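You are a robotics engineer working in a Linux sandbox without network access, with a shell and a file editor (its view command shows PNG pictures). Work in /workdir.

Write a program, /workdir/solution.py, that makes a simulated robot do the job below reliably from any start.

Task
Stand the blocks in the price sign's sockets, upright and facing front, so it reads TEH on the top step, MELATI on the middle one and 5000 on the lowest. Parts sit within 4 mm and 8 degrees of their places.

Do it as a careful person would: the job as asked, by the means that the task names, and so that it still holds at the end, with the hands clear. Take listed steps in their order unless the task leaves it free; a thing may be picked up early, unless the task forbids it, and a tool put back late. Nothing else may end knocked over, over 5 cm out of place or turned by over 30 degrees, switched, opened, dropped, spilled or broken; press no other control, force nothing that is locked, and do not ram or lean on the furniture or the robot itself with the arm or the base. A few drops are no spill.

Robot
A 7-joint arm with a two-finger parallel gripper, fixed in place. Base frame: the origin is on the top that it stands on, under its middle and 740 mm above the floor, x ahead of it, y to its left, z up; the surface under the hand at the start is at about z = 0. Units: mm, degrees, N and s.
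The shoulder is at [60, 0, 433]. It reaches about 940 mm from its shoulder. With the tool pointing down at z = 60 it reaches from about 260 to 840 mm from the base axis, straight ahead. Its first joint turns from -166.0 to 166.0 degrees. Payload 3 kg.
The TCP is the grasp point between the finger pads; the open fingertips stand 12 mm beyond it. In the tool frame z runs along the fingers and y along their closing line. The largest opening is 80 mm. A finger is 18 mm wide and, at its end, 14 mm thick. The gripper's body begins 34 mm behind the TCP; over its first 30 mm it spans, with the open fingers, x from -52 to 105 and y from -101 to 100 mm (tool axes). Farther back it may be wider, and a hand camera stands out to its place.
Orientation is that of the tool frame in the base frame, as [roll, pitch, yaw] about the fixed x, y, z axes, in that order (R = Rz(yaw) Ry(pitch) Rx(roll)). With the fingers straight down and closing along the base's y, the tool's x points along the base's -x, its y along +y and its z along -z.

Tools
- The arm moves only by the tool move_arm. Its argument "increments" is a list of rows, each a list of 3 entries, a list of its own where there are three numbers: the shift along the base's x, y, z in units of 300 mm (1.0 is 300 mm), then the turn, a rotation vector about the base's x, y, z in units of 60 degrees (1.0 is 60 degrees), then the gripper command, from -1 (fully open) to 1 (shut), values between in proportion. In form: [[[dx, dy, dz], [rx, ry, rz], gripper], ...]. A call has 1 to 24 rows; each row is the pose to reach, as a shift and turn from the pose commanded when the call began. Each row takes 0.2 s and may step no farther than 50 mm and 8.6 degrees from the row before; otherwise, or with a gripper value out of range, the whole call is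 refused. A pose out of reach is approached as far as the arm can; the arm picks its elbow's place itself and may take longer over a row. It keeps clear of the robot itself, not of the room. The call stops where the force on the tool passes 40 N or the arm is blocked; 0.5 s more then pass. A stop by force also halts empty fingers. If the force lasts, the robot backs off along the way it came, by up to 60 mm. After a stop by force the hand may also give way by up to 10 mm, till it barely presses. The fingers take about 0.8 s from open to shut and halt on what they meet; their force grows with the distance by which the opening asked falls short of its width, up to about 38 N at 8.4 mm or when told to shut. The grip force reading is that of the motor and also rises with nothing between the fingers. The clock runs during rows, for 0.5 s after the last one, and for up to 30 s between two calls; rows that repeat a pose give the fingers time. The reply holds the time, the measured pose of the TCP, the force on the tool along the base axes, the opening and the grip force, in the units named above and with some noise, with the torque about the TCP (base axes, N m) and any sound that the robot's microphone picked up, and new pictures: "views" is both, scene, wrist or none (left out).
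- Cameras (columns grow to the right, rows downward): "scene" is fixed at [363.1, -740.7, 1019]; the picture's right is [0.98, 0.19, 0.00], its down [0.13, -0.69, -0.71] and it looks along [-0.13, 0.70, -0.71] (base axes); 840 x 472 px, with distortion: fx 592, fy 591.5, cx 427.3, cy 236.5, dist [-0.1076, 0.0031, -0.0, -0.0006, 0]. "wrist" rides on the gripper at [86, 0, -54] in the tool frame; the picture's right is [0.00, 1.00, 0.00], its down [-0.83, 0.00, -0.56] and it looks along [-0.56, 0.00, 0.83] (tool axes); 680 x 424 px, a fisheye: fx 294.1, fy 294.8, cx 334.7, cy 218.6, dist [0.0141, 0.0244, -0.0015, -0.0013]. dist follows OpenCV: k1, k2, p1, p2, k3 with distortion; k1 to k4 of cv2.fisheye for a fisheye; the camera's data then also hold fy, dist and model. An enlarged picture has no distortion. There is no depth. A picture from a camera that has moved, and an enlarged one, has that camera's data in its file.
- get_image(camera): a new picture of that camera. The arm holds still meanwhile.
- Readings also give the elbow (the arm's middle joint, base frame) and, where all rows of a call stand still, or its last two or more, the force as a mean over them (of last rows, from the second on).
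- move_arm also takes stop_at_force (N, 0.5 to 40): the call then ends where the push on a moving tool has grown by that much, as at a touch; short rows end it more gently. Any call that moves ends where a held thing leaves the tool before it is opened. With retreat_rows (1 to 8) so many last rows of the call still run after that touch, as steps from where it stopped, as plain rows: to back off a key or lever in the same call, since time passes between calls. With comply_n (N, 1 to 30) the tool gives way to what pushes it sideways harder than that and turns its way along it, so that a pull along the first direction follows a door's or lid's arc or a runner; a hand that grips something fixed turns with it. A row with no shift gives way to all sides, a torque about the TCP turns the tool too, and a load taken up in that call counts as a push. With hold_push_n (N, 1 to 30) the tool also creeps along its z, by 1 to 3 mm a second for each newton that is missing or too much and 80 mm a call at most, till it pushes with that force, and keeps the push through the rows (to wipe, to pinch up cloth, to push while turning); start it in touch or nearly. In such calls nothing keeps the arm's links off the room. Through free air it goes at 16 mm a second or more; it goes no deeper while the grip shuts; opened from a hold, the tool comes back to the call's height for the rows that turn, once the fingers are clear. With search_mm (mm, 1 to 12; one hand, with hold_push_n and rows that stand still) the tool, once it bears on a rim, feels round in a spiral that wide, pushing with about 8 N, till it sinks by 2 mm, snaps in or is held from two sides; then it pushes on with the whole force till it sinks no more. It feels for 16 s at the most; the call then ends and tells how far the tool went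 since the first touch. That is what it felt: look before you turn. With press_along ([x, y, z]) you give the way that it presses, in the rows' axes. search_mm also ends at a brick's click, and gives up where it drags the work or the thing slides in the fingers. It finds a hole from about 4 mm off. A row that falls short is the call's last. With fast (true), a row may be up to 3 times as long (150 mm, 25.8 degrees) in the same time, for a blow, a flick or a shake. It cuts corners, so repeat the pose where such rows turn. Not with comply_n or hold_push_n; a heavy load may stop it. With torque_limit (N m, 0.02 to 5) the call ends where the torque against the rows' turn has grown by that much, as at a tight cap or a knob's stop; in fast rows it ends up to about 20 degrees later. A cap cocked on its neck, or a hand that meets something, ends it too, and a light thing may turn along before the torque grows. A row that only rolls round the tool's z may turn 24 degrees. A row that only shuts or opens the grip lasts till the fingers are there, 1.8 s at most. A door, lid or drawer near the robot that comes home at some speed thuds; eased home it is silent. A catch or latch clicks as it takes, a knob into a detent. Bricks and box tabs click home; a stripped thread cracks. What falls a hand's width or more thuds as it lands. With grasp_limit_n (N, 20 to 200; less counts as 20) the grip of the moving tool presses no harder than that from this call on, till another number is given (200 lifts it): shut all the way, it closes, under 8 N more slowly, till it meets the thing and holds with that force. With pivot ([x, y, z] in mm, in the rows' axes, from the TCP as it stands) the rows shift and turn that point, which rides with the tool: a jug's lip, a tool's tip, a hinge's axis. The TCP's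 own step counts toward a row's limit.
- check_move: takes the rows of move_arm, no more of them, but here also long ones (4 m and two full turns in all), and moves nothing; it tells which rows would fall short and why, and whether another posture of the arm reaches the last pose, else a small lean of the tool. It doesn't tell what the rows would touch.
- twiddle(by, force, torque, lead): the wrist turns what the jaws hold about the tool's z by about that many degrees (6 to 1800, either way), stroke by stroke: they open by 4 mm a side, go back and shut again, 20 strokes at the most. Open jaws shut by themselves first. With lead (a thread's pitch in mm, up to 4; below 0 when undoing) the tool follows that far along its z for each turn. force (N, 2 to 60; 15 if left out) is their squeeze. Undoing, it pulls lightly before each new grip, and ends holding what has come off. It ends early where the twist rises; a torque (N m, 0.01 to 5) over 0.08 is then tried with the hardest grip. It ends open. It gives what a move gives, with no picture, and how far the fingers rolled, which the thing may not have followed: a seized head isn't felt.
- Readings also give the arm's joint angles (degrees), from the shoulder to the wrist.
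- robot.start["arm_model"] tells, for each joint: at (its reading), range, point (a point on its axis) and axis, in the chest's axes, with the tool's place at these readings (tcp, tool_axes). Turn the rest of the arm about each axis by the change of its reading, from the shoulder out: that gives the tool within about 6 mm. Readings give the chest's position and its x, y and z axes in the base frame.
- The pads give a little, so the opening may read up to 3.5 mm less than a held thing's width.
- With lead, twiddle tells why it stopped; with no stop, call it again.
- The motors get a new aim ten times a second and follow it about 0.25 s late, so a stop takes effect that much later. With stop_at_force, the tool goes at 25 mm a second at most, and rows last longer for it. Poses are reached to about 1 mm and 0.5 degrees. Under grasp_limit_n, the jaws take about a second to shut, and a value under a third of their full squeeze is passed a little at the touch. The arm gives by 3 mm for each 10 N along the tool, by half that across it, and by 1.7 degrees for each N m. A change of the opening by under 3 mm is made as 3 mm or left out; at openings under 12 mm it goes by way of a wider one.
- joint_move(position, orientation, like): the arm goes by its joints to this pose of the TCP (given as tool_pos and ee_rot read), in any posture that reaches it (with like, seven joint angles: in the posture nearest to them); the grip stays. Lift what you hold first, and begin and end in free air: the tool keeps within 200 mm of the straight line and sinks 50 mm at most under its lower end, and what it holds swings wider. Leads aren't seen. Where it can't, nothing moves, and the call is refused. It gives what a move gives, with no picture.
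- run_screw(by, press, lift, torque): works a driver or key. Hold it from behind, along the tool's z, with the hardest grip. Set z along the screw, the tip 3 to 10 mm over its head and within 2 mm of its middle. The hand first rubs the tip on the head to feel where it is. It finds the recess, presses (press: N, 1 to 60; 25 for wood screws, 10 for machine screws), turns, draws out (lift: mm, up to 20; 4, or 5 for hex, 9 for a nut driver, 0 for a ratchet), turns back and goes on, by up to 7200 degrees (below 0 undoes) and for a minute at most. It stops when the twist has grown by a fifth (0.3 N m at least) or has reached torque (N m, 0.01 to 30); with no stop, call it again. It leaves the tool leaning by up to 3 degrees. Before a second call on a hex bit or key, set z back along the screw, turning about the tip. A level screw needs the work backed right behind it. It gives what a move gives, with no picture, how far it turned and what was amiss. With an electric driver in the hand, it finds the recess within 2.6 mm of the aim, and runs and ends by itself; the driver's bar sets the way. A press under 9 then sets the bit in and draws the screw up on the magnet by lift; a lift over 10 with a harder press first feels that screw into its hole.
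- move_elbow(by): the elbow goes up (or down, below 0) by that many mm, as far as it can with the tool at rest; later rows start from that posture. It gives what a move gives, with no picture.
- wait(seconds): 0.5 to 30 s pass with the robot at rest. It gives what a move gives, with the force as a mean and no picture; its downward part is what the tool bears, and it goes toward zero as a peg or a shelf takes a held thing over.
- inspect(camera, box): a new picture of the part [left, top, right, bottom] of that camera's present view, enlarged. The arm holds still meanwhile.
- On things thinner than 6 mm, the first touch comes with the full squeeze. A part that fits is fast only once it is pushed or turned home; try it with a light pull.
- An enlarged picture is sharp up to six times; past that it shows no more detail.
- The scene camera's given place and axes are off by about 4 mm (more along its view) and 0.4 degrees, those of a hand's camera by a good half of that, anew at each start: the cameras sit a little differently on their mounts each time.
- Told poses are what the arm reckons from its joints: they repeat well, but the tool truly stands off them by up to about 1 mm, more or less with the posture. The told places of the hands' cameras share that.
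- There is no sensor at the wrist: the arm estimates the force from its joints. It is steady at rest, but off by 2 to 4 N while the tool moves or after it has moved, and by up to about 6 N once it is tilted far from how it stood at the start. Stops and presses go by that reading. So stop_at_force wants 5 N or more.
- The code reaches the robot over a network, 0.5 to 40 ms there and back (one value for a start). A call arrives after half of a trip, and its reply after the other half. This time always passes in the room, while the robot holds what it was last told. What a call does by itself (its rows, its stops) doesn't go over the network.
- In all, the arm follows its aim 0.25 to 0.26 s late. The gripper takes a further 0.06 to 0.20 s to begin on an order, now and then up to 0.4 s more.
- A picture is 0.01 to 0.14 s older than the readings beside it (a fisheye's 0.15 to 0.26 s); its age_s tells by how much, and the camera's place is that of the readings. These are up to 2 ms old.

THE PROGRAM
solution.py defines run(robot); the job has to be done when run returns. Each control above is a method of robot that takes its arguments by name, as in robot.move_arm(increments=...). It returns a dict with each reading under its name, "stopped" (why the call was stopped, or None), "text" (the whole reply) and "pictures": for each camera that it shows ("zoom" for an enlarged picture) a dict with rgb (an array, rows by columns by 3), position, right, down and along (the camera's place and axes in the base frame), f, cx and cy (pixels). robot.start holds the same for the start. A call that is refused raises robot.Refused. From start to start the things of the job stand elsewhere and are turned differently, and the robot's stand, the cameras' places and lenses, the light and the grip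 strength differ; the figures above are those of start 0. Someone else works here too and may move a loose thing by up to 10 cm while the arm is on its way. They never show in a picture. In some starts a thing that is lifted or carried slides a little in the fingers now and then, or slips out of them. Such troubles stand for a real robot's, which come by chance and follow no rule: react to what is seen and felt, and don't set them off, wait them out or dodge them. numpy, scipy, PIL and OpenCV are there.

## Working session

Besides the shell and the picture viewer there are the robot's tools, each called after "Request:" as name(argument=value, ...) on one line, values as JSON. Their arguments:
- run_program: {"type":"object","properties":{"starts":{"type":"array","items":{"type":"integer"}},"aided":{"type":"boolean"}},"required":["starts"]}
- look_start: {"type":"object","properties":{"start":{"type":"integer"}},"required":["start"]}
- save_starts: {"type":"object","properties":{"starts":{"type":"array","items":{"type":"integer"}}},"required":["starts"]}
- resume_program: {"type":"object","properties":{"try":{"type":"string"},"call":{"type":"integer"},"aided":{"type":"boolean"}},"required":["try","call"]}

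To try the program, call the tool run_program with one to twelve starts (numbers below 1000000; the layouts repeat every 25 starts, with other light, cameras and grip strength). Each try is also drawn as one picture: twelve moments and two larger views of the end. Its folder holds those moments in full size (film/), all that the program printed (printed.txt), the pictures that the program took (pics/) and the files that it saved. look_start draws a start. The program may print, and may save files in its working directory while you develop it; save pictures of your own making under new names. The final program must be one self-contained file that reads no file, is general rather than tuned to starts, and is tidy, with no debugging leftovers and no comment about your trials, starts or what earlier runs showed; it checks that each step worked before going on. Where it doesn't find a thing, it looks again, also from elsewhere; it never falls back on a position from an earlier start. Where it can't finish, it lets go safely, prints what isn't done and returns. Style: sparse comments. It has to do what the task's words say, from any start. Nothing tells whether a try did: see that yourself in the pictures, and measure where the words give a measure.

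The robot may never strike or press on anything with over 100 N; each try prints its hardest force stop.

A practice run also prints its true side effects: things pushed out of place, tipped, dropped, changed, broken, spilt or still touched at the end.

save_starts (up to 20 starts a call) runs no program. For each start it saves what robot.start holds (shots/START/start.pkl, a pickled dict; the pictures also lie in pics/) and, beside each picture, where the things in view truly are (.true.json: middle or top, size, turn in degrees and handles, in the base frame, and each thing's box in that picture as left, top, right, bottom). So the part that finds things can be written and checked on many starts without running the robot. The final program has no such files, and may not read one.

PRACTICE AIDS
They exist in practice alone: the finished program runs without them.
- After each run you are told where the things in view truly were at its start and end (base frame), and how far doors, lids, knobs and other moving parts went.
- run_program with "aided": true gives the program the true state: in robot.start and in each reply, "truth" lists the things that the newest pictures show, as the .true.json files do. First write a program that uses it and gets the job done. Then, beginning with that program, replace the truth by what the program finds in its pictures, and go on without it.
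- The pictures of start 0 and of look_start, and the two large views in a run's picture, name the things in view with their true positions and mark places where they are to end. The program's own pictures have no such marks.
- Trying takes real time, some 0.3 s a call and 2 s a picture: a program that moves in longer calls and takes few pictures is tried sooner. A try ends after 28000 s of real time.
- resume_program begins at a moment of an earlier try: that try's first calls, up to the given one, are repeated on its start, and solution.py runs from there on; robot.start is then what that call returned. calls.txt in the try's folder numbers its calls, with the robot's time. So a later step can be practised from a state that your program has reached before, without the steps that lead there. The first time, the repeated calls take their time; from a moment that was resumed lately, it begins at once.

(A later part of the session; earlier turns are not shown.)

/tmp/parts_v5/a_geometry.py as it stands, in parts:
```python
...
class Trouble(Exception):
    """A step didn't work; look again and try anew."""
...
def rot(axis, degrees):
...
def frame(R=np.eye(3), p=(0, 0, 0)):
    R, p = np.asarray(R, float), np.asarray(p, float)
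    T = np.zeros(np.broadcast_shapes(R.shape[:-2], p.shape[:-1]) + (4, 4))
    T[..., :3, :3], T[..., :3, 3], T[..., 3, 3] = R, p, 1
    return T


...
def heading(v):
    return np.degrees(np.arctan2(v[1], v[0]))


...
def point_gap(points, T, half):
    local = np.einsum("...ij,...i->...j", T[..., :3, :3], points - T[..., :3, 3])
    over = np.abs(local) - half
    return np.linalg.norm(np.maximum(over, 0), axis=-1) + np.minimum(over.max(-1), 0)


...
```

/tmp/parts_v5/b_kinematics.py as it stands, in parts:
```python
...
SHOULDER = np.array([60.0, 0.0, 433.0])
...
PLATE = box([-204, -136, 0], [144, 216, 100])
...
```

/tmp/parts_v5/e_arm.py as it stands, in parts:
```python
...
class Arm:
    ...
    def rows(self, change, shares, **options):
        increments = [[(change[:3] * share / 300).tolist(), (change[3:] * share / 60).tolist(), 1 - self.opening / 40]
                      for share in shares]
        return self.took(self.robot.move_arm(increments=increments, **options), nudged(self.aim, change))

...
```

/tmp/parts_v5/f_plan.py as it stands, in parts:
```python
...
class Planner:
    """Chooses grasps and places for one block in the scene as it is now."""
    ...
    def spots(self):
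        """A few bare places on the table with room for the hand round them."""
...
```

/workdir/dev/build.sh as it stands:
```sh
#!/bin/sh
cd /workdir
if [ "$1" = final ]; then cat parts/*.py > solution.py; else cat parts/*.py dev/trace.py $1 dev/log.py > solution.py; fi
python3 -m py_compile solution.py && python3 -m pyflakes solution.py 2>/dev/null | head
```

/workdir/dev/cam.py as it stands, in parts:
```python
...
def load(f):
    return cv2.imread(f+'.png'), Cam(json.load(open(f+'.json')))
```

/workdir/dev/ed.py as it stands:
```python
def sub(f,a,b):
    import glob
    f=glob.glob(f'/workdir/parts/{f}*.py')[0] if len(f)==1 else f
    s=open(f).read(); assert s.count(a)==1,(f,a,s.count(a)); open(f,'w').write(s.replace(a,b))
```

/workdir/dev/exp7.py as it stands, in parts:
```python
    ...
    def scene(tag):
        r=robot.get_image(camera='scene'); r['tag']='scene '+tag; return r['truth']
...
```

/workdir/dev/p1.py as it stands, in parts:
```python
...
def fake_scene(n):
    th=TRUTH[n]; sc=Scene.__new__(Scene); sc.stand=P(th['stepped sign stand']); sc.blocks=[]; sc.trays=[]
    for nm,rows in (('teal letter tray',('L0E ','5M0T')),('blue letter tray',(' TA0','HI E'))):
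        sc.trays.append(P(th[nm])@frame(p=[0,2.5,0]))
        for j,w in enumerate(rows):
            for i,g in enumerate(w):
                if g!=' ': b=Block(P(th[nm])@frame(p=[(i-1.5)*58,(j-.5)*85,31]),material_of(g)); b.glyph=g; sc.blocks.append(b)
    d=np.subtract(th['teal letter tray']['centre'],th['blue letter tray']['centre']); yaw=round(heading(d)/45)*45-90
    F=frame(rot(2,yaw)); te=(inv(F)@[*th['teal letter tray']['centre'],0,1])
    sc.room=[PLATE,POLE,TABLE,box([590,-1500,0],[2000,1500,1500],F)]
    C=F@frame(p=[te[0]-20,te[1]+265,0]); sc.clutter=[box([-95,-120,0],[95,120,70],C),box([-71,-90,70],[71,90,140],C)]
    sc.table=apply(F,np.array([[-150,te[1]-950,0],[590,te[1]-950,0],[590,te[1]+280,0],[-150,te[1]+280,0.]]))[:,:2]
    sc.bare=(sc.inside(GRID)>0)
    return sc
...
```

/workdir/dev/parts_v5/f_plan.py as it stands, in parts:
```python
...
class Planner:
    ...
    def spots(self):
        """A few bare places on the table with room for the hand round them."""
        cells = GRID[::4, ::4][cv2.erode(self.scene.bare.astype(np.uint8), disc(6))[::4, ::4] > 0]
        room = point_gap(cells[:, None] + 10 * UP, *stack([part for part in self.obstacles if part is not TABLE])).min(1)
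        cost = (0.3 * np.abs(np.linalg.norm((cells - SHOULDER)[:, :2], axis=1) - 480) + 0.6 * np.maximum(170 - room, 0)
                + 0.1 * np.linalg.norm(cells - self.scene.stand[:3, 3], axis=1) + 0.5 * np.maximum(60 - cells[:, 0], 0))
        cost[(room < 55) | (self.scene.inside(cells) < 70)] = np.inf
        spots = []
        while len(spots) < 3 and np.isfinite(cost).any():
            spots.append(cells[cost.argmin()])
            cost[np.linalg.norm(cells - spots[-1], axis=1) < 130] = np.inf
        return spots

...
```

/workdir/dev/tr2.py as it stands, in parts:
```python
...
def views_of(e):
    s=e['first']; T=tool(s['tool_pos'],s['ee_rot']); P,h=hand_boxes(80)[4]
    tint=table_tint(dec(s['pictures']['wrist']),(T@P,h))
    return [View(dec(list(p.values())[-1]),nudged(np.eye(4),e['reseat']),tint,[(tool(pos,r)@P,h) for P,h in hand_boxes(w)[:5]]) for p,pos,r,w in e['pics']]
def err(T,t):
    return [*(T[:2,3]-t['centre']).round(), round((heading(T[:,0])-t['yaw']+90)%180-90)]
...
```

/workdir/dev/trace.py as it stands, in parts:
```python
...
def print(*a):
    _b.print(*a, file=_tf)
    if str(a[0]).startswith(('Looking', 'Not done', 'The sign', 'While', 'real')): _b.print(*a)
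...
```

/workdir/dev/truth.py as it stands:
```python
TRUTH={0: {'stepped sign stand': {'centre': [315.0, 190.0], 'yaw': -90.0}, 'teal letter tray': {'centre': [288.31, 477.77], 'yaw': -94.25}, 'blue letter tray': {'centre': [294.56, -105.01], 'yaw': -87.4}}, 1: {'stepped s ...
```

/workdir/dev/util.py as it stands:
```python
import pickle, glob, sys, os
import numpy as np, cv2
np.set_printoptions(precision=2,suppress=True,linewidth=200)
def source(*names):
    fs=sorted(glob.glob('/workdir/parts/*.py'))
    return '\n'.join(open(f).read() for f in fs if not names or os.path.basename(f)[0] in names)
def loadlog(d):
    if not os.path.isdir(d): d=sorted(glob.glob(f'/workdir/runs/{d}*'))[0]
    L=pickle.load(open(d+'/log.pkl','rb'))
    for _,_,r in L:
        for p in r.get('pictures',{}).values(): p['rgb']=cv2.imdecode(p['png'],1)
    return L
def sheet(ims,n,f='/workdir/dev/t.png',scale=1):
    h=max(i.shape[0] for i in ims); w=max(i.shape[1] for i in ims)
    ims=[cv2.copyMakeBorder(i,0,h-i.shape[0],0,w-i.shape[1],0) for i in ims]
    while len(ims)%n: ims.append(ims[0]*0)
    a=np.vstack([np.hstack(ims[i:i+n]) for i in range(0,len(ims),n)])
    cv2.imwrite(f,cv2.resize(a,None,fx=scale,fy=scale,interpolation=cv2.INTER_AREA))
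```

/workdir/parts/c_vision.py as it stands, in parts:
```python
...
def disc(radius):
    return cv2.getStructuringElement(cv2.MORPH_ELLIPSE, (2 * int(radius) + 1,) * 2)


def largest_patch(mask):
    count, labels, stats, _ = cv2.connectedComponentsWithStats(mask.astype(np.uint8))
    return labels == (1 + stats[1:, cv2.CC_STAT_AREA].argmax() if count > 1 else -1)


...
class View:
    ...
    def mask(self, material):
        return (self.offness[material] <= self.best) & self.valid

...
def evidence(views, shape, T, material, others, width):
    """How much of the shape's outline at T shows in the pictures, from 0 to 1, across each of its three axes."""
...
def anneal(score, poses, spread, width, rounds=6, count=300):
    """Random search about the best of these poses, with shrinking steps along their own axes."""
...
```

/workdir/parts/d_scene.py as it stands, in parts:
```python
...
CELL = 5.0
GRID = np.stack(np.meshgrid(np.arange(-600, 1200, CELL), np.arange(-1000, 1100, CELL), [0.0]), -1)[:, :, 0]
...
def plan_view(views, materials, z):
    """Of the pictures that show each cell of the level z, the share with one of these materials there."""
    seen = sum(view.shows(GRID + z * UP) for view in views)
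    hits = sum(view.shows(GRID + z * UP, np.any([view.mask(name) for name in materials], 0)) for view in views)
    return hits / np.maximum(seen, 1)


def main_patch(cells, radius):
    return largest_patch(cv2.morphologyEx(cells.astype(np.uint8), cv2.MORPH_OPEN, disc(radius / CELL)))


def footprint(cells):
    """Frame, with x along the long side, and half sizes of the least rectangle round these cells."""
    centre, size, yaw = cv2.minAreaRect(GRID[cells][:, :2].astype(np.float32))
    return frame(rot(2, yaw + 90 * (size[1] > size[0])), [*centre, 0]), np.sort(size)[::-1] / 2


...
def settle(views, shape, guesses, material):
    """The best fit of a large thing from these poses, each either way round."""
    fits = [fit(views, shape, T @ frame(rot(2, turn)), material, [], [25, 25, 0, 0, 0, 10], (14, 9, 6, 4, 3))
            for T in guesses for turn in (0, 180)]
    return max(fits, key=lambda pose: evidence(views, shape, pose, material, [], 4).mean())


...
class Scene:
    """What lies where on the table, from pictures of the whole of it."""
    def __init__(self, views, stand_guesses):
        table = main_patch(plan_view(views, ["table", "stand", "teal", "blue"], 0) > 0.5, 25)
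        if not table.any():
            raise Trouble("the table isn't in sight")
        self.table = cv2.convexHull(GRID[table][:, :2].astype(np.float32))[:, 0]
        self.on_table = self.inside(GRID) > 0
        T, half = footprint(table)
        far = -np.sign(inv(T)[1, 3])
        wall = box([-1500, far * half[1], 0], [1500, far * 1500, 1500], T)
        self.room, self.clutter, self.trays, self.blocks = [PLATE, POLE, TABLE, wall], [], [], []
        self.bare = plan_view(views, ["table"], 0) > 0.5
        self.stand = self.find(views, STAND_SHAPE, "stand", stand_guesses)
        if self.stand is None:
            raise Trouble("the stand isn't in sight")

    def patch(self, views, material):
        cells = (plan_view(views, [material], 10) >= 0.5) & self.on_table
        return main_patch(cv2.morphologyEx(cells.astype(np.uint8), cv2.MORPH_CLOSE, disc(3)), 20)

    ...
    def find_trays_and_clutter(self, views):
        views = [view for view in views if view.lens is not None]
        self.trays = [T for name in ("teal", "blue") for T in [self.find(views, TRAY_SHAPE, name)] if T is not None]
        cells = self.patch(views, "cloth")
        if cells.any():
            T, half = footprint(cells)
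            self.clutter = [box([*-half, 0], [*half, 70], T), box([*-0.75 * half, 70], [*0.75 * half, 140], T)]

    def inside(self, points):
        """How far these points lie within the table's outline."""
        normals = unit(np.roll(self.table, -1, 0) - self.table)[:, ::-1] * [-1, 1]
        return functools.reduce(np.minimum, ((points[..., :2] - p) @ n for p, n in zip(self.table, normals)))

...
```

View /workdir/dev/t.png

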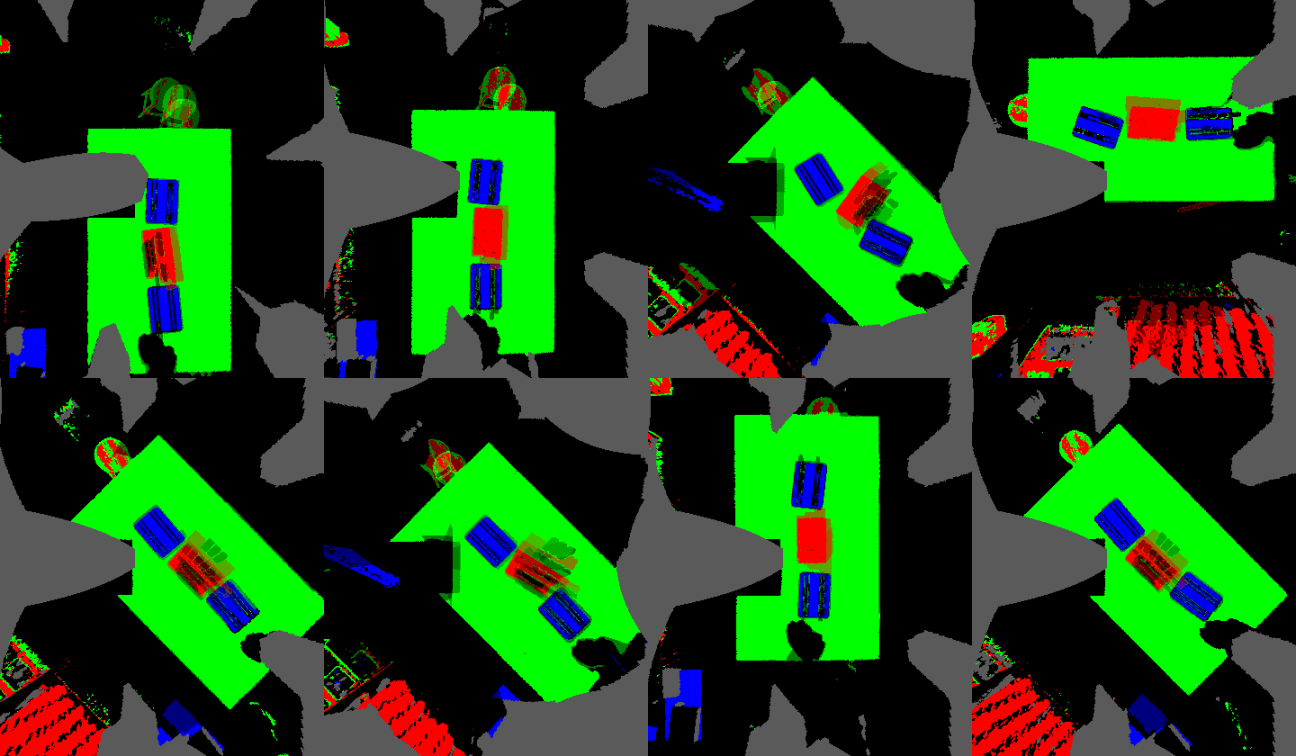

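```bash
cd /workdir/dev; python3 - <<'E'
from ed import sub
sub('c','''def largest_patch(mask):
    count, labels, stats, _ = cv2.connectedComponentsWithStats(mask.astype(np.uint8))
    return labels == (1 + stats[1:, cv2.CC_STAT_AREA].argmax() if count > 1 else -1)


''','')
sub('d','''def main_patch(cells, radius):
    return largest_patch(cv2.morphologyEx(cells.astype(np.uint8), cv2.MORPH_OPEN, disc(radius / CELL)))
''','''def patches(cells):
    """The three largest connected parts of these cells, thin gaps and spurs aside."""
    cells = cv2.morphologyEx(cells.astype(np.uint8), cv2.MORPH_CLOSE, disc(3))
    _, labels, stats, _ = cv2.connectedComponentsWithStats(cv2.morphologyEx(cells, cv2.MORPH_OPEN, disc(4)))
    return [labels == 1 + i for i in np.argsort(-stats[1:, cv2.CC_STAT_AREA])[:3]]
''')
sub('d','''        table = main_patch(plan_view(views, ["table", "stand", "teal", "blue"], 0) > 0.5, 25)
        if not table.any():
            raise Trouble("the table isn't in sight")
        self.table = cv2.convexHull(GRID[table][:, :2].astype(np.float32))[:, 0]
        self.on_table = self.inside(GRID) > 0
        T, half = footprint(table)
''','''        tops = patches(plan_view(views, ["table", "stand", "teal", "blue"], 0) > 0.5)
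        if not tops:
            raise Trouble("the table isn't in sight")
        self.table = cv2.convexHull(GRID[tops[0]][:, :2].astype(np.float32))[:, 0]
        self.on_table = self.inside(GRID) > 0
        T, half = footprint(tops[0])
''')
sub('d','''    def patch(self, views, material):
        cells = (plan_view(views, [material], 10) >= 0.5) & self.on_table
        return main_patch(cv2.morphologyEx(cells.astype(np.uint8), cv2.MORPH_CLOSE, disc(3)), 20)
''','''    def patches_of(self, views, material):
        return patches((plan_view(views, [material], 10) >= 0.5) & self.on_table)
''')
sub('d','''        cells = self.patch(views, material)
        if not cells.any():
            return None
        random = np.random.default_rng(0)
        places = np.median(GRID[cells], axis=0) + random.normal(size=(900, 3)) * [22, 22, 0]
        rough = anneal(lambda T, width: evidence(views, shape, T, material, [], width).mean(-1),
                       frame(rot(2, random.uniform(0, 360, 900)), places), np.array([12, 12, 0, 0, 0, 6]), 14)
        return settle(views, shape, [rough, *guesses], material)
''','''        random, guesses = np.random.default_rng(0), list(guesses)
        for cells in self.patches_of(views, material):
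            places = np.median(GRID[cells], axis=0) + random.normal(size=(900, 3)) * [22, 22, 0]
            poses = frame(rot(2, random.uniform(0, 360, 900)), places)
            guesses.append(anneal(lambda T, width: evidence(views, shape, T, material, [], width).mean(-1),
                                  poses, np.array([12, 12, 0, 0, 0, 6]), 14))
        return settle(views, shape, guesses, material) if guesses else None
''')
sub('d','''        cells = self.patch(views, "cloth")
        if cells.any():
            T, half''','''        for cells in self.patches_of(views, "cloth")[:1]:
            T, half''')
E
cat > st14.py <<'E'
from tr2 import *
D=pickle.load(open('/tmp/tr.pkl','rb')); rows={}
for i,((run,a),e) in enumerate(D.items()):
    if i%2!=int(sys.argv[1]): continue
    k=next(j for j,p in enumerate(e['pics']) if 'zoom' in p[0]); F=views_of(dict(e,pics=[p for p in e['pics'] if 'zoom' not in p[0]])); th=TRUTH[int(run.split('start')[1])%25]; t=th['stepped sign stand']
    sc=Scene(F[:k-2],[]); sc.find_trays_and_clutter(F)
    tr=max(np.hypot(*err(T,th[k+' letter tray'])[:2])+2*abs(err(T,th[k+' letter tray'])[2]) for T,k in zip(sc.trays,('teal','blue'))) if len(sc.trays)==2 else 999
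    rows[run,a]=r=[np.linalg.norm(sc.stand[:2,3]-t['centre']),abs((heading(sc.stand[:,0])-t['yaw']+180)%360-180),cv2.contourArea(sc.table)/1e6,point_gap(np.zeros(3),*sc.room[3]),abs((heading(sc.room[3][0][:,0])+22.5)%45-22.5),tr]
    if r[0]>8 or r[2]<.95 or r[4]>2 or tr>10: print(run,a,np.array(r))
print(np.percentile(list(rows.values()),[0,50,90,100],axis=0).T.round(2).tolist())
E
python3 st14.py 0 & python3 st14.py 1; wait
```

```text
027_start1014 244 [  0.33   0.28   1.13 680.     0.    11.1 ]
[[0.11, 0.63, 1.66, 6.09], [0.04, 0.32, 0.52, 0.63], [1.0, 1.12, 1.15, 1.16], [632.86, 682.36, 685.0, 686.55], [0.0, 0.0, 0.2, 0.51], [2.24, 5.0, 6.4, 11.1]]
027_start1014 293 [  0.16   0.23   1.13 682.55   0.33  11.1 ]
[[0.15, 0.85, 1.97, 5.58], [0.01, 0.3, 0.56, 0.69], [1.0, 1.12, 1.15, 1.15], [632.86, 682.81, 685.0, 689.19], [0.0, 0.0, 0.23, 0.33], [2.24, 5.1, 7.01, 11.1]]
```

```bash
cd /workdir/dev; python3 - <<'E'
from ed import sub
sub('d','''        self.bare = plan_view(views, ["table"], 0) > 0.5
''','''        self.bare = shrunk(plan_view(views, ["table"], 0) > 0.5, 30) & shrunk(tops[0], 105)
''')
sub('d','''def footprint(cells):''','''def shrunk(cells, by):
    return cv2.erode(cells.astype(np.uint8), disc(by / CELL)) > 0


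def footprint(cells):''')
sub('f','''GRID[::4, ::4][cv2.erode(self.scene.bare.astype(np.uint8), disc(6))[::4, ::4] > 0]''','''GRID[::4, ::4][self.scene.bare[::4, ::4]]''')
sub('f','''        cost[(room < 55) | (self.scene.inside(cells) < 70)] = np.inf
''','''        cost[room < 55] = np.inf
''')
sub('p1.py','sc.bare=(sc.inside(GRID)>0)','sc.bare=(sc.inside(GRID)>105)&(point_gap(GRID,*PLATE)>105)')
E
cat > st15.py <<'E'
from tr2 import *
exec(source('e','f'))
D=pickle.load(open('/tmp/tr.pkl','rb')); ims=[]; seen=set(); areas=[]
for (run,a),e in D.items():
    k=next(j for j,p in enumerate(e['pics']) if 'zoom' in p[0]); F=views_of(dict(e,pics=e['pics'][:k-2])); n=int(run.split('start')[1])%25
    if n in seen: continue
    seen.add(n); sc=Scene(F,[]); sc.find_trays_and_clutter(F)
    m=np.dstack([plan_view(F,n,0)*160 for n in (['teal','blue'],['table'],['stand'])]).astype(np.uint8); m[sc.bare]=(200,255,200)
    for p in Planner(sc,None,None,[]).spots()+[SHOULDER]: cv2.circle(m,(int((p[0]+600)/5),int((p[1]+1000)/5)),5,(255,0,255),-1)
    cv2.putText(m,str(n),(5,30),0,1,(255,255,255),2); ims.append(m)
sheet(ims,6,scale=.65)
E
python3 st15.py
```

```text
(no output)
```

View /workdir/dev/t.png

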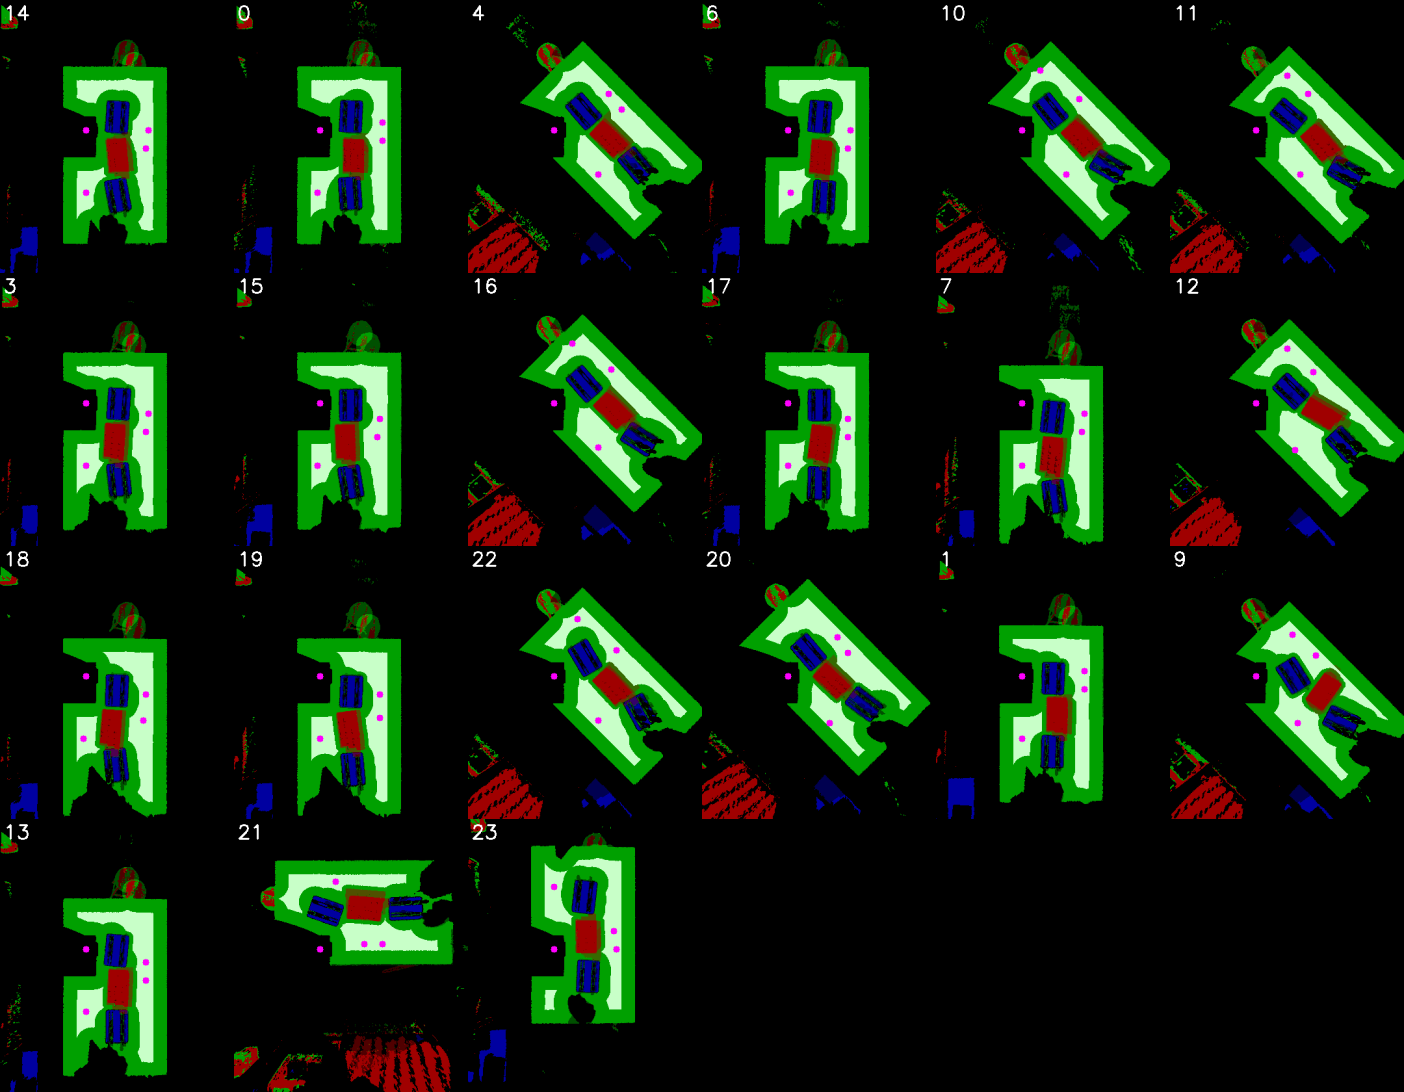

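```bash
cd /workdir; timeout 560 python3 dev/p1.py 1 2 3 4 5 7 9 10 > /tmp/p1a.txt 2>&1 & timeout 560 python3 dev/p1.py 11 15 16 17 18 19 20 23 24 > /tmp/p1b.txt 2>&1; wait; cat /tmp/p1a.txt /tmp/p1b.txt | awk '{n=gsub(/table/,"table"); r=gsub(/NOROUTE/,"NOROUTE"); print $1,$2,$3,$4,"via table:",n,"noroute:",r}'; dev/build.sh
```

```text
1 left [] 34s via table: 1 noroute: 0
2 left [] 23s via table: 1 noroute: 0
3 left [] 24s via table: 1 noroute: 0
4 left [] 22s via table: 1 noroute: 0
5 left [] 23s via table: 1 noroute: 0
7 left [] 45s via table: 3 noroute: 0
9 left [] 23s via table: 1 noroute: 0
10 left [] 19s via table: 1 noroute: 0
11 left [] 30s via table: 1 noroute: 0
15 left [] 37s via table: 2 noroute: 0
16 left [] 21s via table: 1 noroute: 0
17 left [] 34s via table: 1 noroute: 0
18 left [] 25s via table: 1 noroute: 0
19 left [] 32s via table: 2 noroute: 0
20 left [] 27s via table: 1 noroute: 0
23 left [1, 4, via table: 4 noroute: 0
24 left [] 16s via table: 1 noroute: 0
```

Request:
run_program(starts=[219,301,307,309,311,323])

```text
start 219: the program ran to its end; ended at 672 s after 334 calls; force stops 0; side effects: none; picture: runs/030_start219/film.png
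truly, at the start (base frame, mm): stepped sign stand middle [280.0, 393.0, 45.0], turned -98.0 degrees; letter block middle [252.0, 144.0, 31.0], turned -88.0 degrees; letter block middle [264.0, 681.0, 31.0], turned -95.0 degrees; letter block middle [335.0, 206.0, 31.0], turned -88.0 degrees; letter block middle [354.0, 731.0, 31.0], turned -95.0 degrees; letter block middle [342.0, 32.0, 31.0], turned -88.0 degrees; letter block middle [275.0, 796.0, 31.0], turned -95.0 degrees; letter block middle [255.0, 86.0, 31.0], turned -88.0 degrees; letter block middle [343.0, 615.0, 31.0], turned -95.0 degrees; letter block middle [337.0, 148.0, 31.0], turned -88.0 degrees; number block middle [359.0, 788.0, 31.0], turned -95.0 degrees; number block middle [269.0, 739.0, 31.0], turned -95.0 degrees; number block middle [257.0, 28.0, 31.0], turned -88.0 degrees; number block middle [349.0, 673.0, 31.0], turned -95.0 degrees
truly, at the end (base frame, mm): stepped sign stand middle [280.0, 393.0, 45.0], turned -98.0 degrees; letter block middle [327.0, 424.0, 105.0], turned -97.0 degrees; letter block middle [279.0, 451.0, 73.0], turned -98.0 degrees; letter block middle [316.0, 349.0, 105.0], turned -98.0 degrees; letter block middle [284.0, 488.0, 73.0], turned -97.0 degrees; letter block middle [321.0, 387.0, 105.0], turned -98.0 degrees; letter block middle [274.0, 413.0, 73.0], turned -98.0 degrees; letter block middle [269.0, 375.0, 73.0], turned -98.0 degrees; letter block middle [265.0, 338.0, 73.0], turned -97.0 degrees; letter block middle [259.0, 299.0, 73.0], turned -97.0 degrees; number block middle [230.0, 458.0, 41.0], turned -98.0 degrees; number block middle [220.0, 381.0, 41.0], turned -98.0 degrees; number block middle [215.0, 344.0, 41.0], turned -98.0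 degrees; number block middle [225.0, 420.0, 41.0], turned -98.0 degrees; blue letter tray middle [299.0, 117.0, 7.0], turned -88.0 degrees; teal letter tray middle [312.0, 705.0, 7.0], turned -95.0 degrees
Looking again: the block has slipped out of the fingers.
The sign reads TEH MELATI 5000.
real 969 s, cpu 88 s, 250 MB

start 301: the program ran to its end; ended at 536 s after 270 calls; force stops 0; side effects: none; picture: runs/030_start301/film.png
truly, at the start (base frame, mm): stepped sign stand middle [324.0, 286.0, 45.0], turned -89.0 degrees; letter block middle [252.0, 45.0, 31.0], turned -88.0 degrees; letter block middle [247.0, 542.0, 31.0], turned -89.0 degrees; letter block middle [335.0, 106.0, 31.0], turned -88.0 degrees; letter block middle [331.0, 602.0, 31.0], turned -89.0 degrees; letter block middle [341.0, -68.0, 31.0], turned -88.0 degrees; letter block middle [245.0, 658.0, 31.0], turned -89.0 degrees; letter block middle [254.0, -13.0, 31.0], turned -88.0 degrees; letter block middle [333.0, 486.0, 31.0], turned -89.0 degrees; letter block middle [337.0, 48.0, 31.0], turned -88.0 degrees; number block middle [330.0, 660.0, 31.0], turned -89.0 degrees; number block middle [246.0, 600.0, 31.0], turned -89.0 degrees; number block middle [256.0, -71.0, 31.0], turned -88.0 degrees; number block middle [332.0, 544.0, 31.0], turned -89.0 degrees; teal letter tray middle [292.0, 572.0, 7.0], turned -89.0 degrees
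truly, at the end (base frame, mm): stepped sign stand middle [324.0, 286.0, 45.0], turned -89.0 degrees; letter block middle [366.0, 324.0, 105.0], turned -90.0 degrees; letter block middle [316.0, 344.0, 73.0], turned -90.0 degrees; letter block middle [366.0, 249.0, 105.0], turned -90.0 degrees; letter block middle [315.0, 381.0, 73.0], turned -90.0 degrees; letter block middle [366.0, 287.0, 105.0], turned -90.0 degrees; letter block middle [316.0, 305.0, 73.0], turned -90.0 degrees; letter block middle [316.0, 267.0, 73.0], turned -90.0 degrees; letter block middle [316.0, 229.0, 73.0], turned -90.0 degrees; letter block middle [317.0, 192.0, 73.0], turned -89.0 degrees; number block middle [266.0, 343.0, 41.0], turned -90.0 degrees; number block middle [267.0, 267.0, 41.0], turned -90.0 degrees; number block middle [267.0, 229.0, 41.0], turned -90.0 degrees; number block middle [266.0, 305.0, 41.0], turned -90.0 degrees; blue letter tray middle [298.0, 17.0, 7.0], turned -88.0 degrees; teal letter tray middle [292.0, 572.0, 7.0], turned -89.0 degrees
The sign reads TEH MELATI 5000.
real 770 s, cpu 72 s, 260 MB

start 307: the program ran to its end; ended at 566 s after 278 calls; force stops 0; side effects: none; picture: runs/030_start307/film.png
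truly, at the start (base frame, mm): stepped sign stand middle [284.0, 384.0, 45.0], turned -84.0 degrees; letter block middle [247.0, 129.0, 31.0], turned -84.0 degrees; letter block middle [258.0, 684.0, 31.0], turned -98.0 degrees; letter block middle [324.0, 196.0, 31.0], turned -84.0 degrees; letter block middle [350.0, 730.0, 31.0], turned -98.0 degrees; letter block middle [344.0, 24.0, 31.0], turned -84.0 degrees; letter block middle [275.0, 799.0, 31.0], turned -98.0 degrees; letter block middle [253.0, 72.0, 31.0], turned -84.0 degrees; letter block middle [334.0, 615.0, 31.0], turned -98.0 degrees; letter block middle [331.0, 139.0, 31.0], turned -84.0 degrees; number block middle [359.0, 787.0, 31.0], turned -98.0 degrees; number block middle [266.0, 742.0, 31.0], turned -98.0 degrees; number block middle [260.0, 14.0, 31.0], turned -84.0 degrees; number block middle [342.0, 672.0, 31.0], turned -98.0 degrees; blue letter tray middle [295.0, 106.0, 7.0], turned -84.0 degrees
truly, at the end (base frame, mm): stepped sign stand middle [284.0, 384.0, 45.0], turned -84.0 degrees; letter block middle [322.0, 426.0, 105.0], turned -84.0 degrees; letter block middle [270.0, 439.0, 73.0], turned -84.0 degrees; letter block middle [330.0, 350.0, 105.0], turned -84.0 degrees; letter block middle [267.0, 477.0, 73.0], turned -84.0 degrees; letter block middle [326.0, 387.0, 105.0], turned -84.0 degrees; letter block middle [274.0, 401.0, 73.0], turned -84.0 degrees; letter block middle [278.0, 364.0, 73.0], turned -84.0 degrees; letter block middle [282.0, 326.0, 73.0], turned -84.0 degrees; letter block middle [285.0, 288.0, 73.0], turned -84.0 degrees; number block middle [220.0, 434.0, 41.0], turned -84.0 degrees; number block middle [229.0, 359.0, 41.0], turned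 -84.0 degrees; number block middle [232.0, 321.0, 41.0], turned -84.0 degrees; number block middle [225.0, 397.0, 41.0], turned -84.0 degrees; blue letter tray middle [295.0, 106.0, 7.0], turned -84.0 degrees; teal letter tray middle [307.0, 707.0, 7.0], turned -98.0 degrees
The sign reads TEH MELATI 5000.
real 827 s, cpu 74 s, 250 MB

start 309: the program ran to its end; ended at 557 s after 285 calls; force stops 0; side effects: none; picture: runs/030_start309/film.png
truly, at the start (base frame, mm): stepped sign stand middle [571.0, 116.0, 45.0], turned 126.0 degrees; letter block middle [322.0, 41.0, 31.0], turned -122.0 degrees; letter block middle [663.0, 371.0, 31.0], turned -154.0 degrees; letter block middle [425.0, 45.0, 31.0], turned -122.0 degrees; letter block middle [753.0, 320.0, 31.0], turned -154.0 degrees; letter block middle [332.0, -102.0, 31.0], turned -122.0 degrees; letter block middle [767.0, 422.0, 31.0], turned -154.0 degrees; letter block middle [291.0, -8.0, 31.0], turned -122.0 degrees; letter block middle [649.0, 269.0, 31.0], turned -154.0 degrees; letter block middle [394.0, -4.0, 31.0], turned -122.0 degrees; number block middle [805.0, 345.0, 31.0], turned -154.0 degrees; number block middle [715.0, 396.0, 31.0], turned -154.0 degrees; number block middle [260.0, -57.0, 31.0], turned -122.0 degrees; number block middle [701.0, 294.0, 31.0], turned -154.0 degrees; blue letter tray middle [345.0, -7.0, 7.0], turned -122.0 degrees
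truly, at the end (base frame, mm): stepped sign stand middle [571.0, 116.0, 45.0], turned 126.0 degrees; letter block middle [559.0, 61.0, 105.0], turned 126.0 degrees; letter block middle [611.0, 75.0, 73.0], turned 126.0 degrees; letter block middle [515.0, 122.0, 105.0], turned 126.0 degrees; letter block middle [634.0, 43.0, 73.0], turned 126.0 degrees; letter block middle [537.0, 91.0, 105.0], turned 126.0 degrees; letter block middle [589.0, 104.0, 73.0], turned 126.0 degrees; letter block middle [566.0, 136.0, 73.0], turned 126.0 degrees; letter block middle [544.0, 166.0, 73.0], turned 126.0 degrees; letter block middle [521.0, 198.0, 73.0], turned 126.0 degrees; number block middle [652.0, 104.0, 41.0], turned 126.0 degrees; number block middle [607.0, 165.0, 41.0], turned 126.0 degrees; number block middle [585.0, 196.0, 41.0], turned 126.0 degrees; number block middle [630.0, 135.0, 41.0], turned 126.0 degrees; teal letter tray middle [709.0, 343.0, 7.0], turned -154.0 degrees; blue letter tray middle [345.0, -7.0, 7.0], turned -122.0 degrees
The sign reads TEH MELATI 5000.
real 815 s, cpu 78 s, 326 MB

start 311: the program ran to its end; ended at 842 s after 406 calls; force stops 0; side effects: none; picture: runs/030_start311/film.png
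truly, at the start (base frame, mm): stepped sign stand middle [533.0, 94.0, 45.0], turned -131.0 degrees; letter block middle [302.0, -56.0, 31.0], turned -139.0 degrees; letter block middle [693.0, 346.0, 31.0], turned -151.0 degrees; letter block middle [402.0, -82.0, 31.0], turned -139.0 degrees; letter block middle [785.0, 300.0, 31.0], turned -151.0 degrees; letter block middle [270.0, -196.0, 31.0], turned -139.0 degrees; letter block middle [795.0, 402.0, 31.0], turned -151.0 degrees; letter block middle [258.0, -94.0, 31.0], turned -139.0 degrees; letter block middle [684.0, 243.0, 31.0], turned -151.0 degrees; letter block middle [358.0, -120.0, 31.0], turned -139.0 degrees; number block middle [836.0, 328.0, 31.0], turned -151.0 degrees; number block middle [744.0, 374.0, 31.0], turned -151.0 degrees; number block middle [214.0, -132.0, 31.0], turned -139.0 degrees; number block middle [735.0, 271.0, 31.0], turned -151.0 degrees; blue letter tray middle [310.0, -109.0, 7.0], turned -139.0 degrees
truly, at the end (base frame, mm): stepped sign stand middle [533.0, 94.0, 45.0], turned -131.0 degrees; letter block middle [589.0, 95.0, 105.0], turned -131.0 degrees; letter block middle [564.0, 142.0, 73.0], turned -130.0 degrees; letter block middle [540.0, 38.0, 105.0], turned -131.0 degrees; letter block middle [589.0, 171.0, 73.0], turned -131.0 degrees; letter block middle [565.0, 67.0, 105.0], turned -131.0 degrees; letter block middle [539.0, 113.0, 73.0], turned -131.0 degrees; letter block middle [514.0, 85.0, 73.0], turned -131.0 degrees; letter block middle [489.0, 56.0, 73.0], turned -131.0 degrees; letter block middle [466.0, 27.0, 73.0], turned -131.0 degrees; number block middle [526.0, 175.0, 41.0], turned -131.0 degrees; number block middle [502.0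, 146.0, 41.0], turned -131.0 degrees; number block middle [477.0, 117.0, 41.0], turned -130.0 degrees; number block middle [452.0, 89.0, 41.0], turned -130.0 degrees; blue letter tray middle [309.0, -108.0, 7.0], turned -139.0 degrees
Looking again: the block has slipped out of the fingers.
Looking again: the fingers missed a block.
Looking again: a block is no longer where it was.
Looking again: the block has slipped out of the fingers.
The sign reads TEH MELATI 5000.
real 1190 s, cpu 157 s, 288 MB

start 323: the program ran to its end; ended at 904 s after 421 calls; force stops 0; side effects: none; picture: runs/030_start323/film.png
truly, at the start (base frame, mm): stepped sign stand middle [306.0, -98.0, 45.0], turned -91.0 degrees; letter block middle [245.0, -373.0, 31.0], turned -83.0 degrees; letter block middle [275.0, 175.0, 31.0], turned -87.0 degrees; letter block middle [323.0, -306.0, 31.0], turned -83.0 degrees; letter block middle [358.0, 237.0, 31.0], turned -87.0 degrees; letter block middle [343.0, -478.0, 31.0], turned -83.0 degrees; letter block middle [270.0, 291.0, 31.0], turned -87.0 degrees; letter block middle [252.0, -431.0, 31.0], turned -83.0 degrees; letter block middle [363.0, 121.0, 31.0], turned -87.0 degrees; letter block middle [330.0, -363.0, 31.0], turned -83.0 degrees; number block middle [355.0, 295.0, 31.0], turned -87.0 degrees; number block middle [273.0, 233.0, 31.0], turned -87.0 degrees; number block middle [259.0, -488.0, 31.0], turned -83.0 degrees; number block middle [360.0, 179.0, 31.0], turned -87.0 degrees; blue letter tray middle [294.0, -397.0, 7.0], turned -83.0 degrees
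truly, at the end (base frame, mm): stepped sign stand middle [306.0, -98.0, 45.0], turned -91.0 degrees; letter block middle [297.0, -155.0, 73.0], turned -91.0 degrees; letter block middle [347.0, -99.0, 105.0], turned -91.0 degrees; letter block middle [346.0, -137.0, 105.0], turned -91.0 degrees; letter block middle [299.0, -3.0, 73.0], turned -91.0 degrees; letter block middle [299.0, -41.0, 73.0], turned -91.0 degrees; letter block middle [298.0, -80.0, 73.0], turned -91.0 degrees; letter block middle [298.0, -117.0, 73.0], turned -91.0 degrees; letter block middle [349.0, -60.0, 105.0], turned -91.0 degrees; letter block middle [296.0, -193.0, 73.0], turned -91.0 degrees; number block middle [249.0, -41.0, 41.0], turned -91.0 degrees; number block middle [248.0, -78.0, 41.0], turned -91.0 degrees; number block middle [247.0, -116.0, 41.0], turned -90.0 degrees; number block middle [247.0, -155.0, 41.0], turned -91.0 degrees; blue letter tray middle [293.0, -397.0, 7.0], turned -83.0 degrees; teal letter tray middle [319.0, 206.0, 7.0], turned -87.0 degrees
Looking again: the block met something on its way to the socket.
The sign reads TEH MELATI 5000.
real 1394 s, cpu 203 s, 307 MB
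```

```bash
cd /workdir; grep "^23" /tmp/p1b.txt; python3 dev/sum.py 030_start323 030_start311 | cut -c1-210
```

```text
23 left [1, 4, 5, 6, 7, 8, 9, 10, 11, 12] 88s [0] 5>table0 5(x -10/-10):24 0(x 10/10):24 0:21 E>table0 L>table0 M>table0
===== 030_start323 refused 25 looks 17 surveys 4
[22]   survey -> stand [306.2 -98.   -0. ] y-90.8 up[0.0, -0.0, 1.0] tight [0] reseat [-2.
   after [42] pick t=91 0 [361. 181.  31.] cost 135 x [ 0.  0. 24.] tilt 10 play 16 q [  22.   -3.    3.  168.  -35.   
Looking again: the block met something on its way to the socket.
[100]   held False vs picked [-3.   0.4  4.  -0.  -1.5  0. ] ev [0.98, 0.98, 0.96]
[104]   held True vs picked [-3.1  0.6  4.3 -0.  -1.5  0. ] ev [0.96, 0.94, 0.9]
[129] pick t=250 E [275. 176.  31.] cost 65 y [ 0.  0. 15.] tilt 0 play 16 q [  83.   16.  -53.  149. -149.  -25.   90.] rest [540. -40.  27.] y-135.0 up[0.0, 0.0, 1.0]
[148] pick t=306 L [269. 292.  31.] cost 32 y [ 6.  0. 15.] tilt 0 play 16 q [ 84.  -1. -30. 164.  -1.  16. -39.] rest [ 520. -200.   27.] y180.0 up[0.0, 0.0, 1.0]
[163] pick t=361 M [357. 238.  33.] cost 24 y [ 0.  0. 15.] tilt 2 play 16 q [ 45.   2.  -6. 162.  -6.  15. -48.] rest [  60. -480.   27.] y135.0 up[0.0, 0.0, 1.0]
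[211] pick t=497 0 [273. 233.  31.] cost 39 y [ 0.  0. 15.] tilt 0 play 16 q [ 68.  -6. -23. 171.  -9.  15. -39.] rest [540. 120.  27.] y-45.0 up[0.0, 0.0, 1.0]
[243] feel_for_hole z 74.6
[244]   feel_for_hole -> z 66.0
[384]   held True vs picked [-1.2  0.6 -1.4 -0.   1.2  0. ] ev [1.0, 1.0, 0.99]
[386]   held True vs picked [-1.   0.4 -1.4 -0.   1.2  0. ] ev [0.95, 0.92, 0.95]
The sign reads TEH MELATI 5000.
real 1394 s, cpu 203 s, 307 MB
least evidence refit/stand/held [0.86, 0.59, 0.46]
===== 030_start311 refused 6 looks 22 surveys 6
   after [23] pick t=40 0 [735. 271.  31.] cost 30 y [ 0.  0. 21.] tilt 0 play 16 q [22. 47. -0. 82.  0. 51. -6.] rest 
Looking again: the block has slipped out of the fingers.
[48] pick t=100 0 [505. 151.  41.] cost 32 z [6. 0. 0.] tilt 0 play 16 q [ 17.  16.   2. 143.  -2.  21.  66.] rest [400. 340.  15.] y-90.0 up[0.0, 1.0, 0.0]
   after [48] pick t=100 0 [505. 151.  41.] cost 32 z [6. 0. 0.] tilt 0 play 16 q [ 17.  16.   2. 143.  -2.  21.  66.] 
Looking again: the fingers missed a block.
[74] pick t=160 0 [506. 153.  43.] cost 196 y [18.  0. 15.] tilt 5 play 16 q [   7.   16.   12.  138.   -9.   32. -195.] rest [400. 340.  27.] y-90.0 up[0.0, 0.0, 1.0]
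[77]   refit 0 False [0. 0. 0. 0. 0. 0.] ev [0.47, 0.58, 0.61]
   after [74] pick t=160 0 [506. 153.  43.] cost 196 y [18.  0. 15.] tilt 5 play 16 q [   7.   16.   12.  138.   -9.   
Looking again: a block is no longer where it was.
[96] pick t=213 0 [507. 152.  41.] cost 99 z [18.  0.  0.] tilt 19 play 16 q [-41.  15.  51. 161.  -1.  -6.  54.] rest [400. 340.  15.] y-90.0 up[0.0, 1.0, 0.0]
   after [96] pick t=213 0 [507. 152.  41.] cost 99 z [18.  0.  0.] tilt 19 play 16 q [-41.  15.  51. 161.  -1.  -6.  5
Looking again: the block has slipped out of the fingers.
[166] let_go block off [-0.3  0.2  4.8  0.1  0.1  0.1] force [-0.3, 0.3, 0.1] press True
[173] pick t=389 5 [837. 327.  31.] cost 112 y [ 6.  0. 21.] tilt 30 play 16 q [  17.   59.    8.   72.   -5.   20. -186.] rest [440. 300.  27.] y-135.0 up[0.0, 0.0, 1.0]
[205] pick t=460 0 [277. 337.   8.] cost 154 x [  0. -11.  15.] tilt 50 play 16 q [ 52.  33.   5. 114.  -0.  83.   3.] rest [420. 340.  27.] y-90.0 up[0.0, 0.0, 1.0]
[280]   held True vs picked [2.5 0.5 1.  0.  1.7 0. ] ev [0.76, 0.77, 0.88]
[361]   refit E True [-0.8  3.8  0.   0.  -0.   0. ] ev [0.99, 0.99, 0.97]
The sign reads TEH MELATI 5000.
real 1190 s, cpu 157 s, 288 MB
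least evidence refit/stand/held [0.47, 0.75, 0.63]
```

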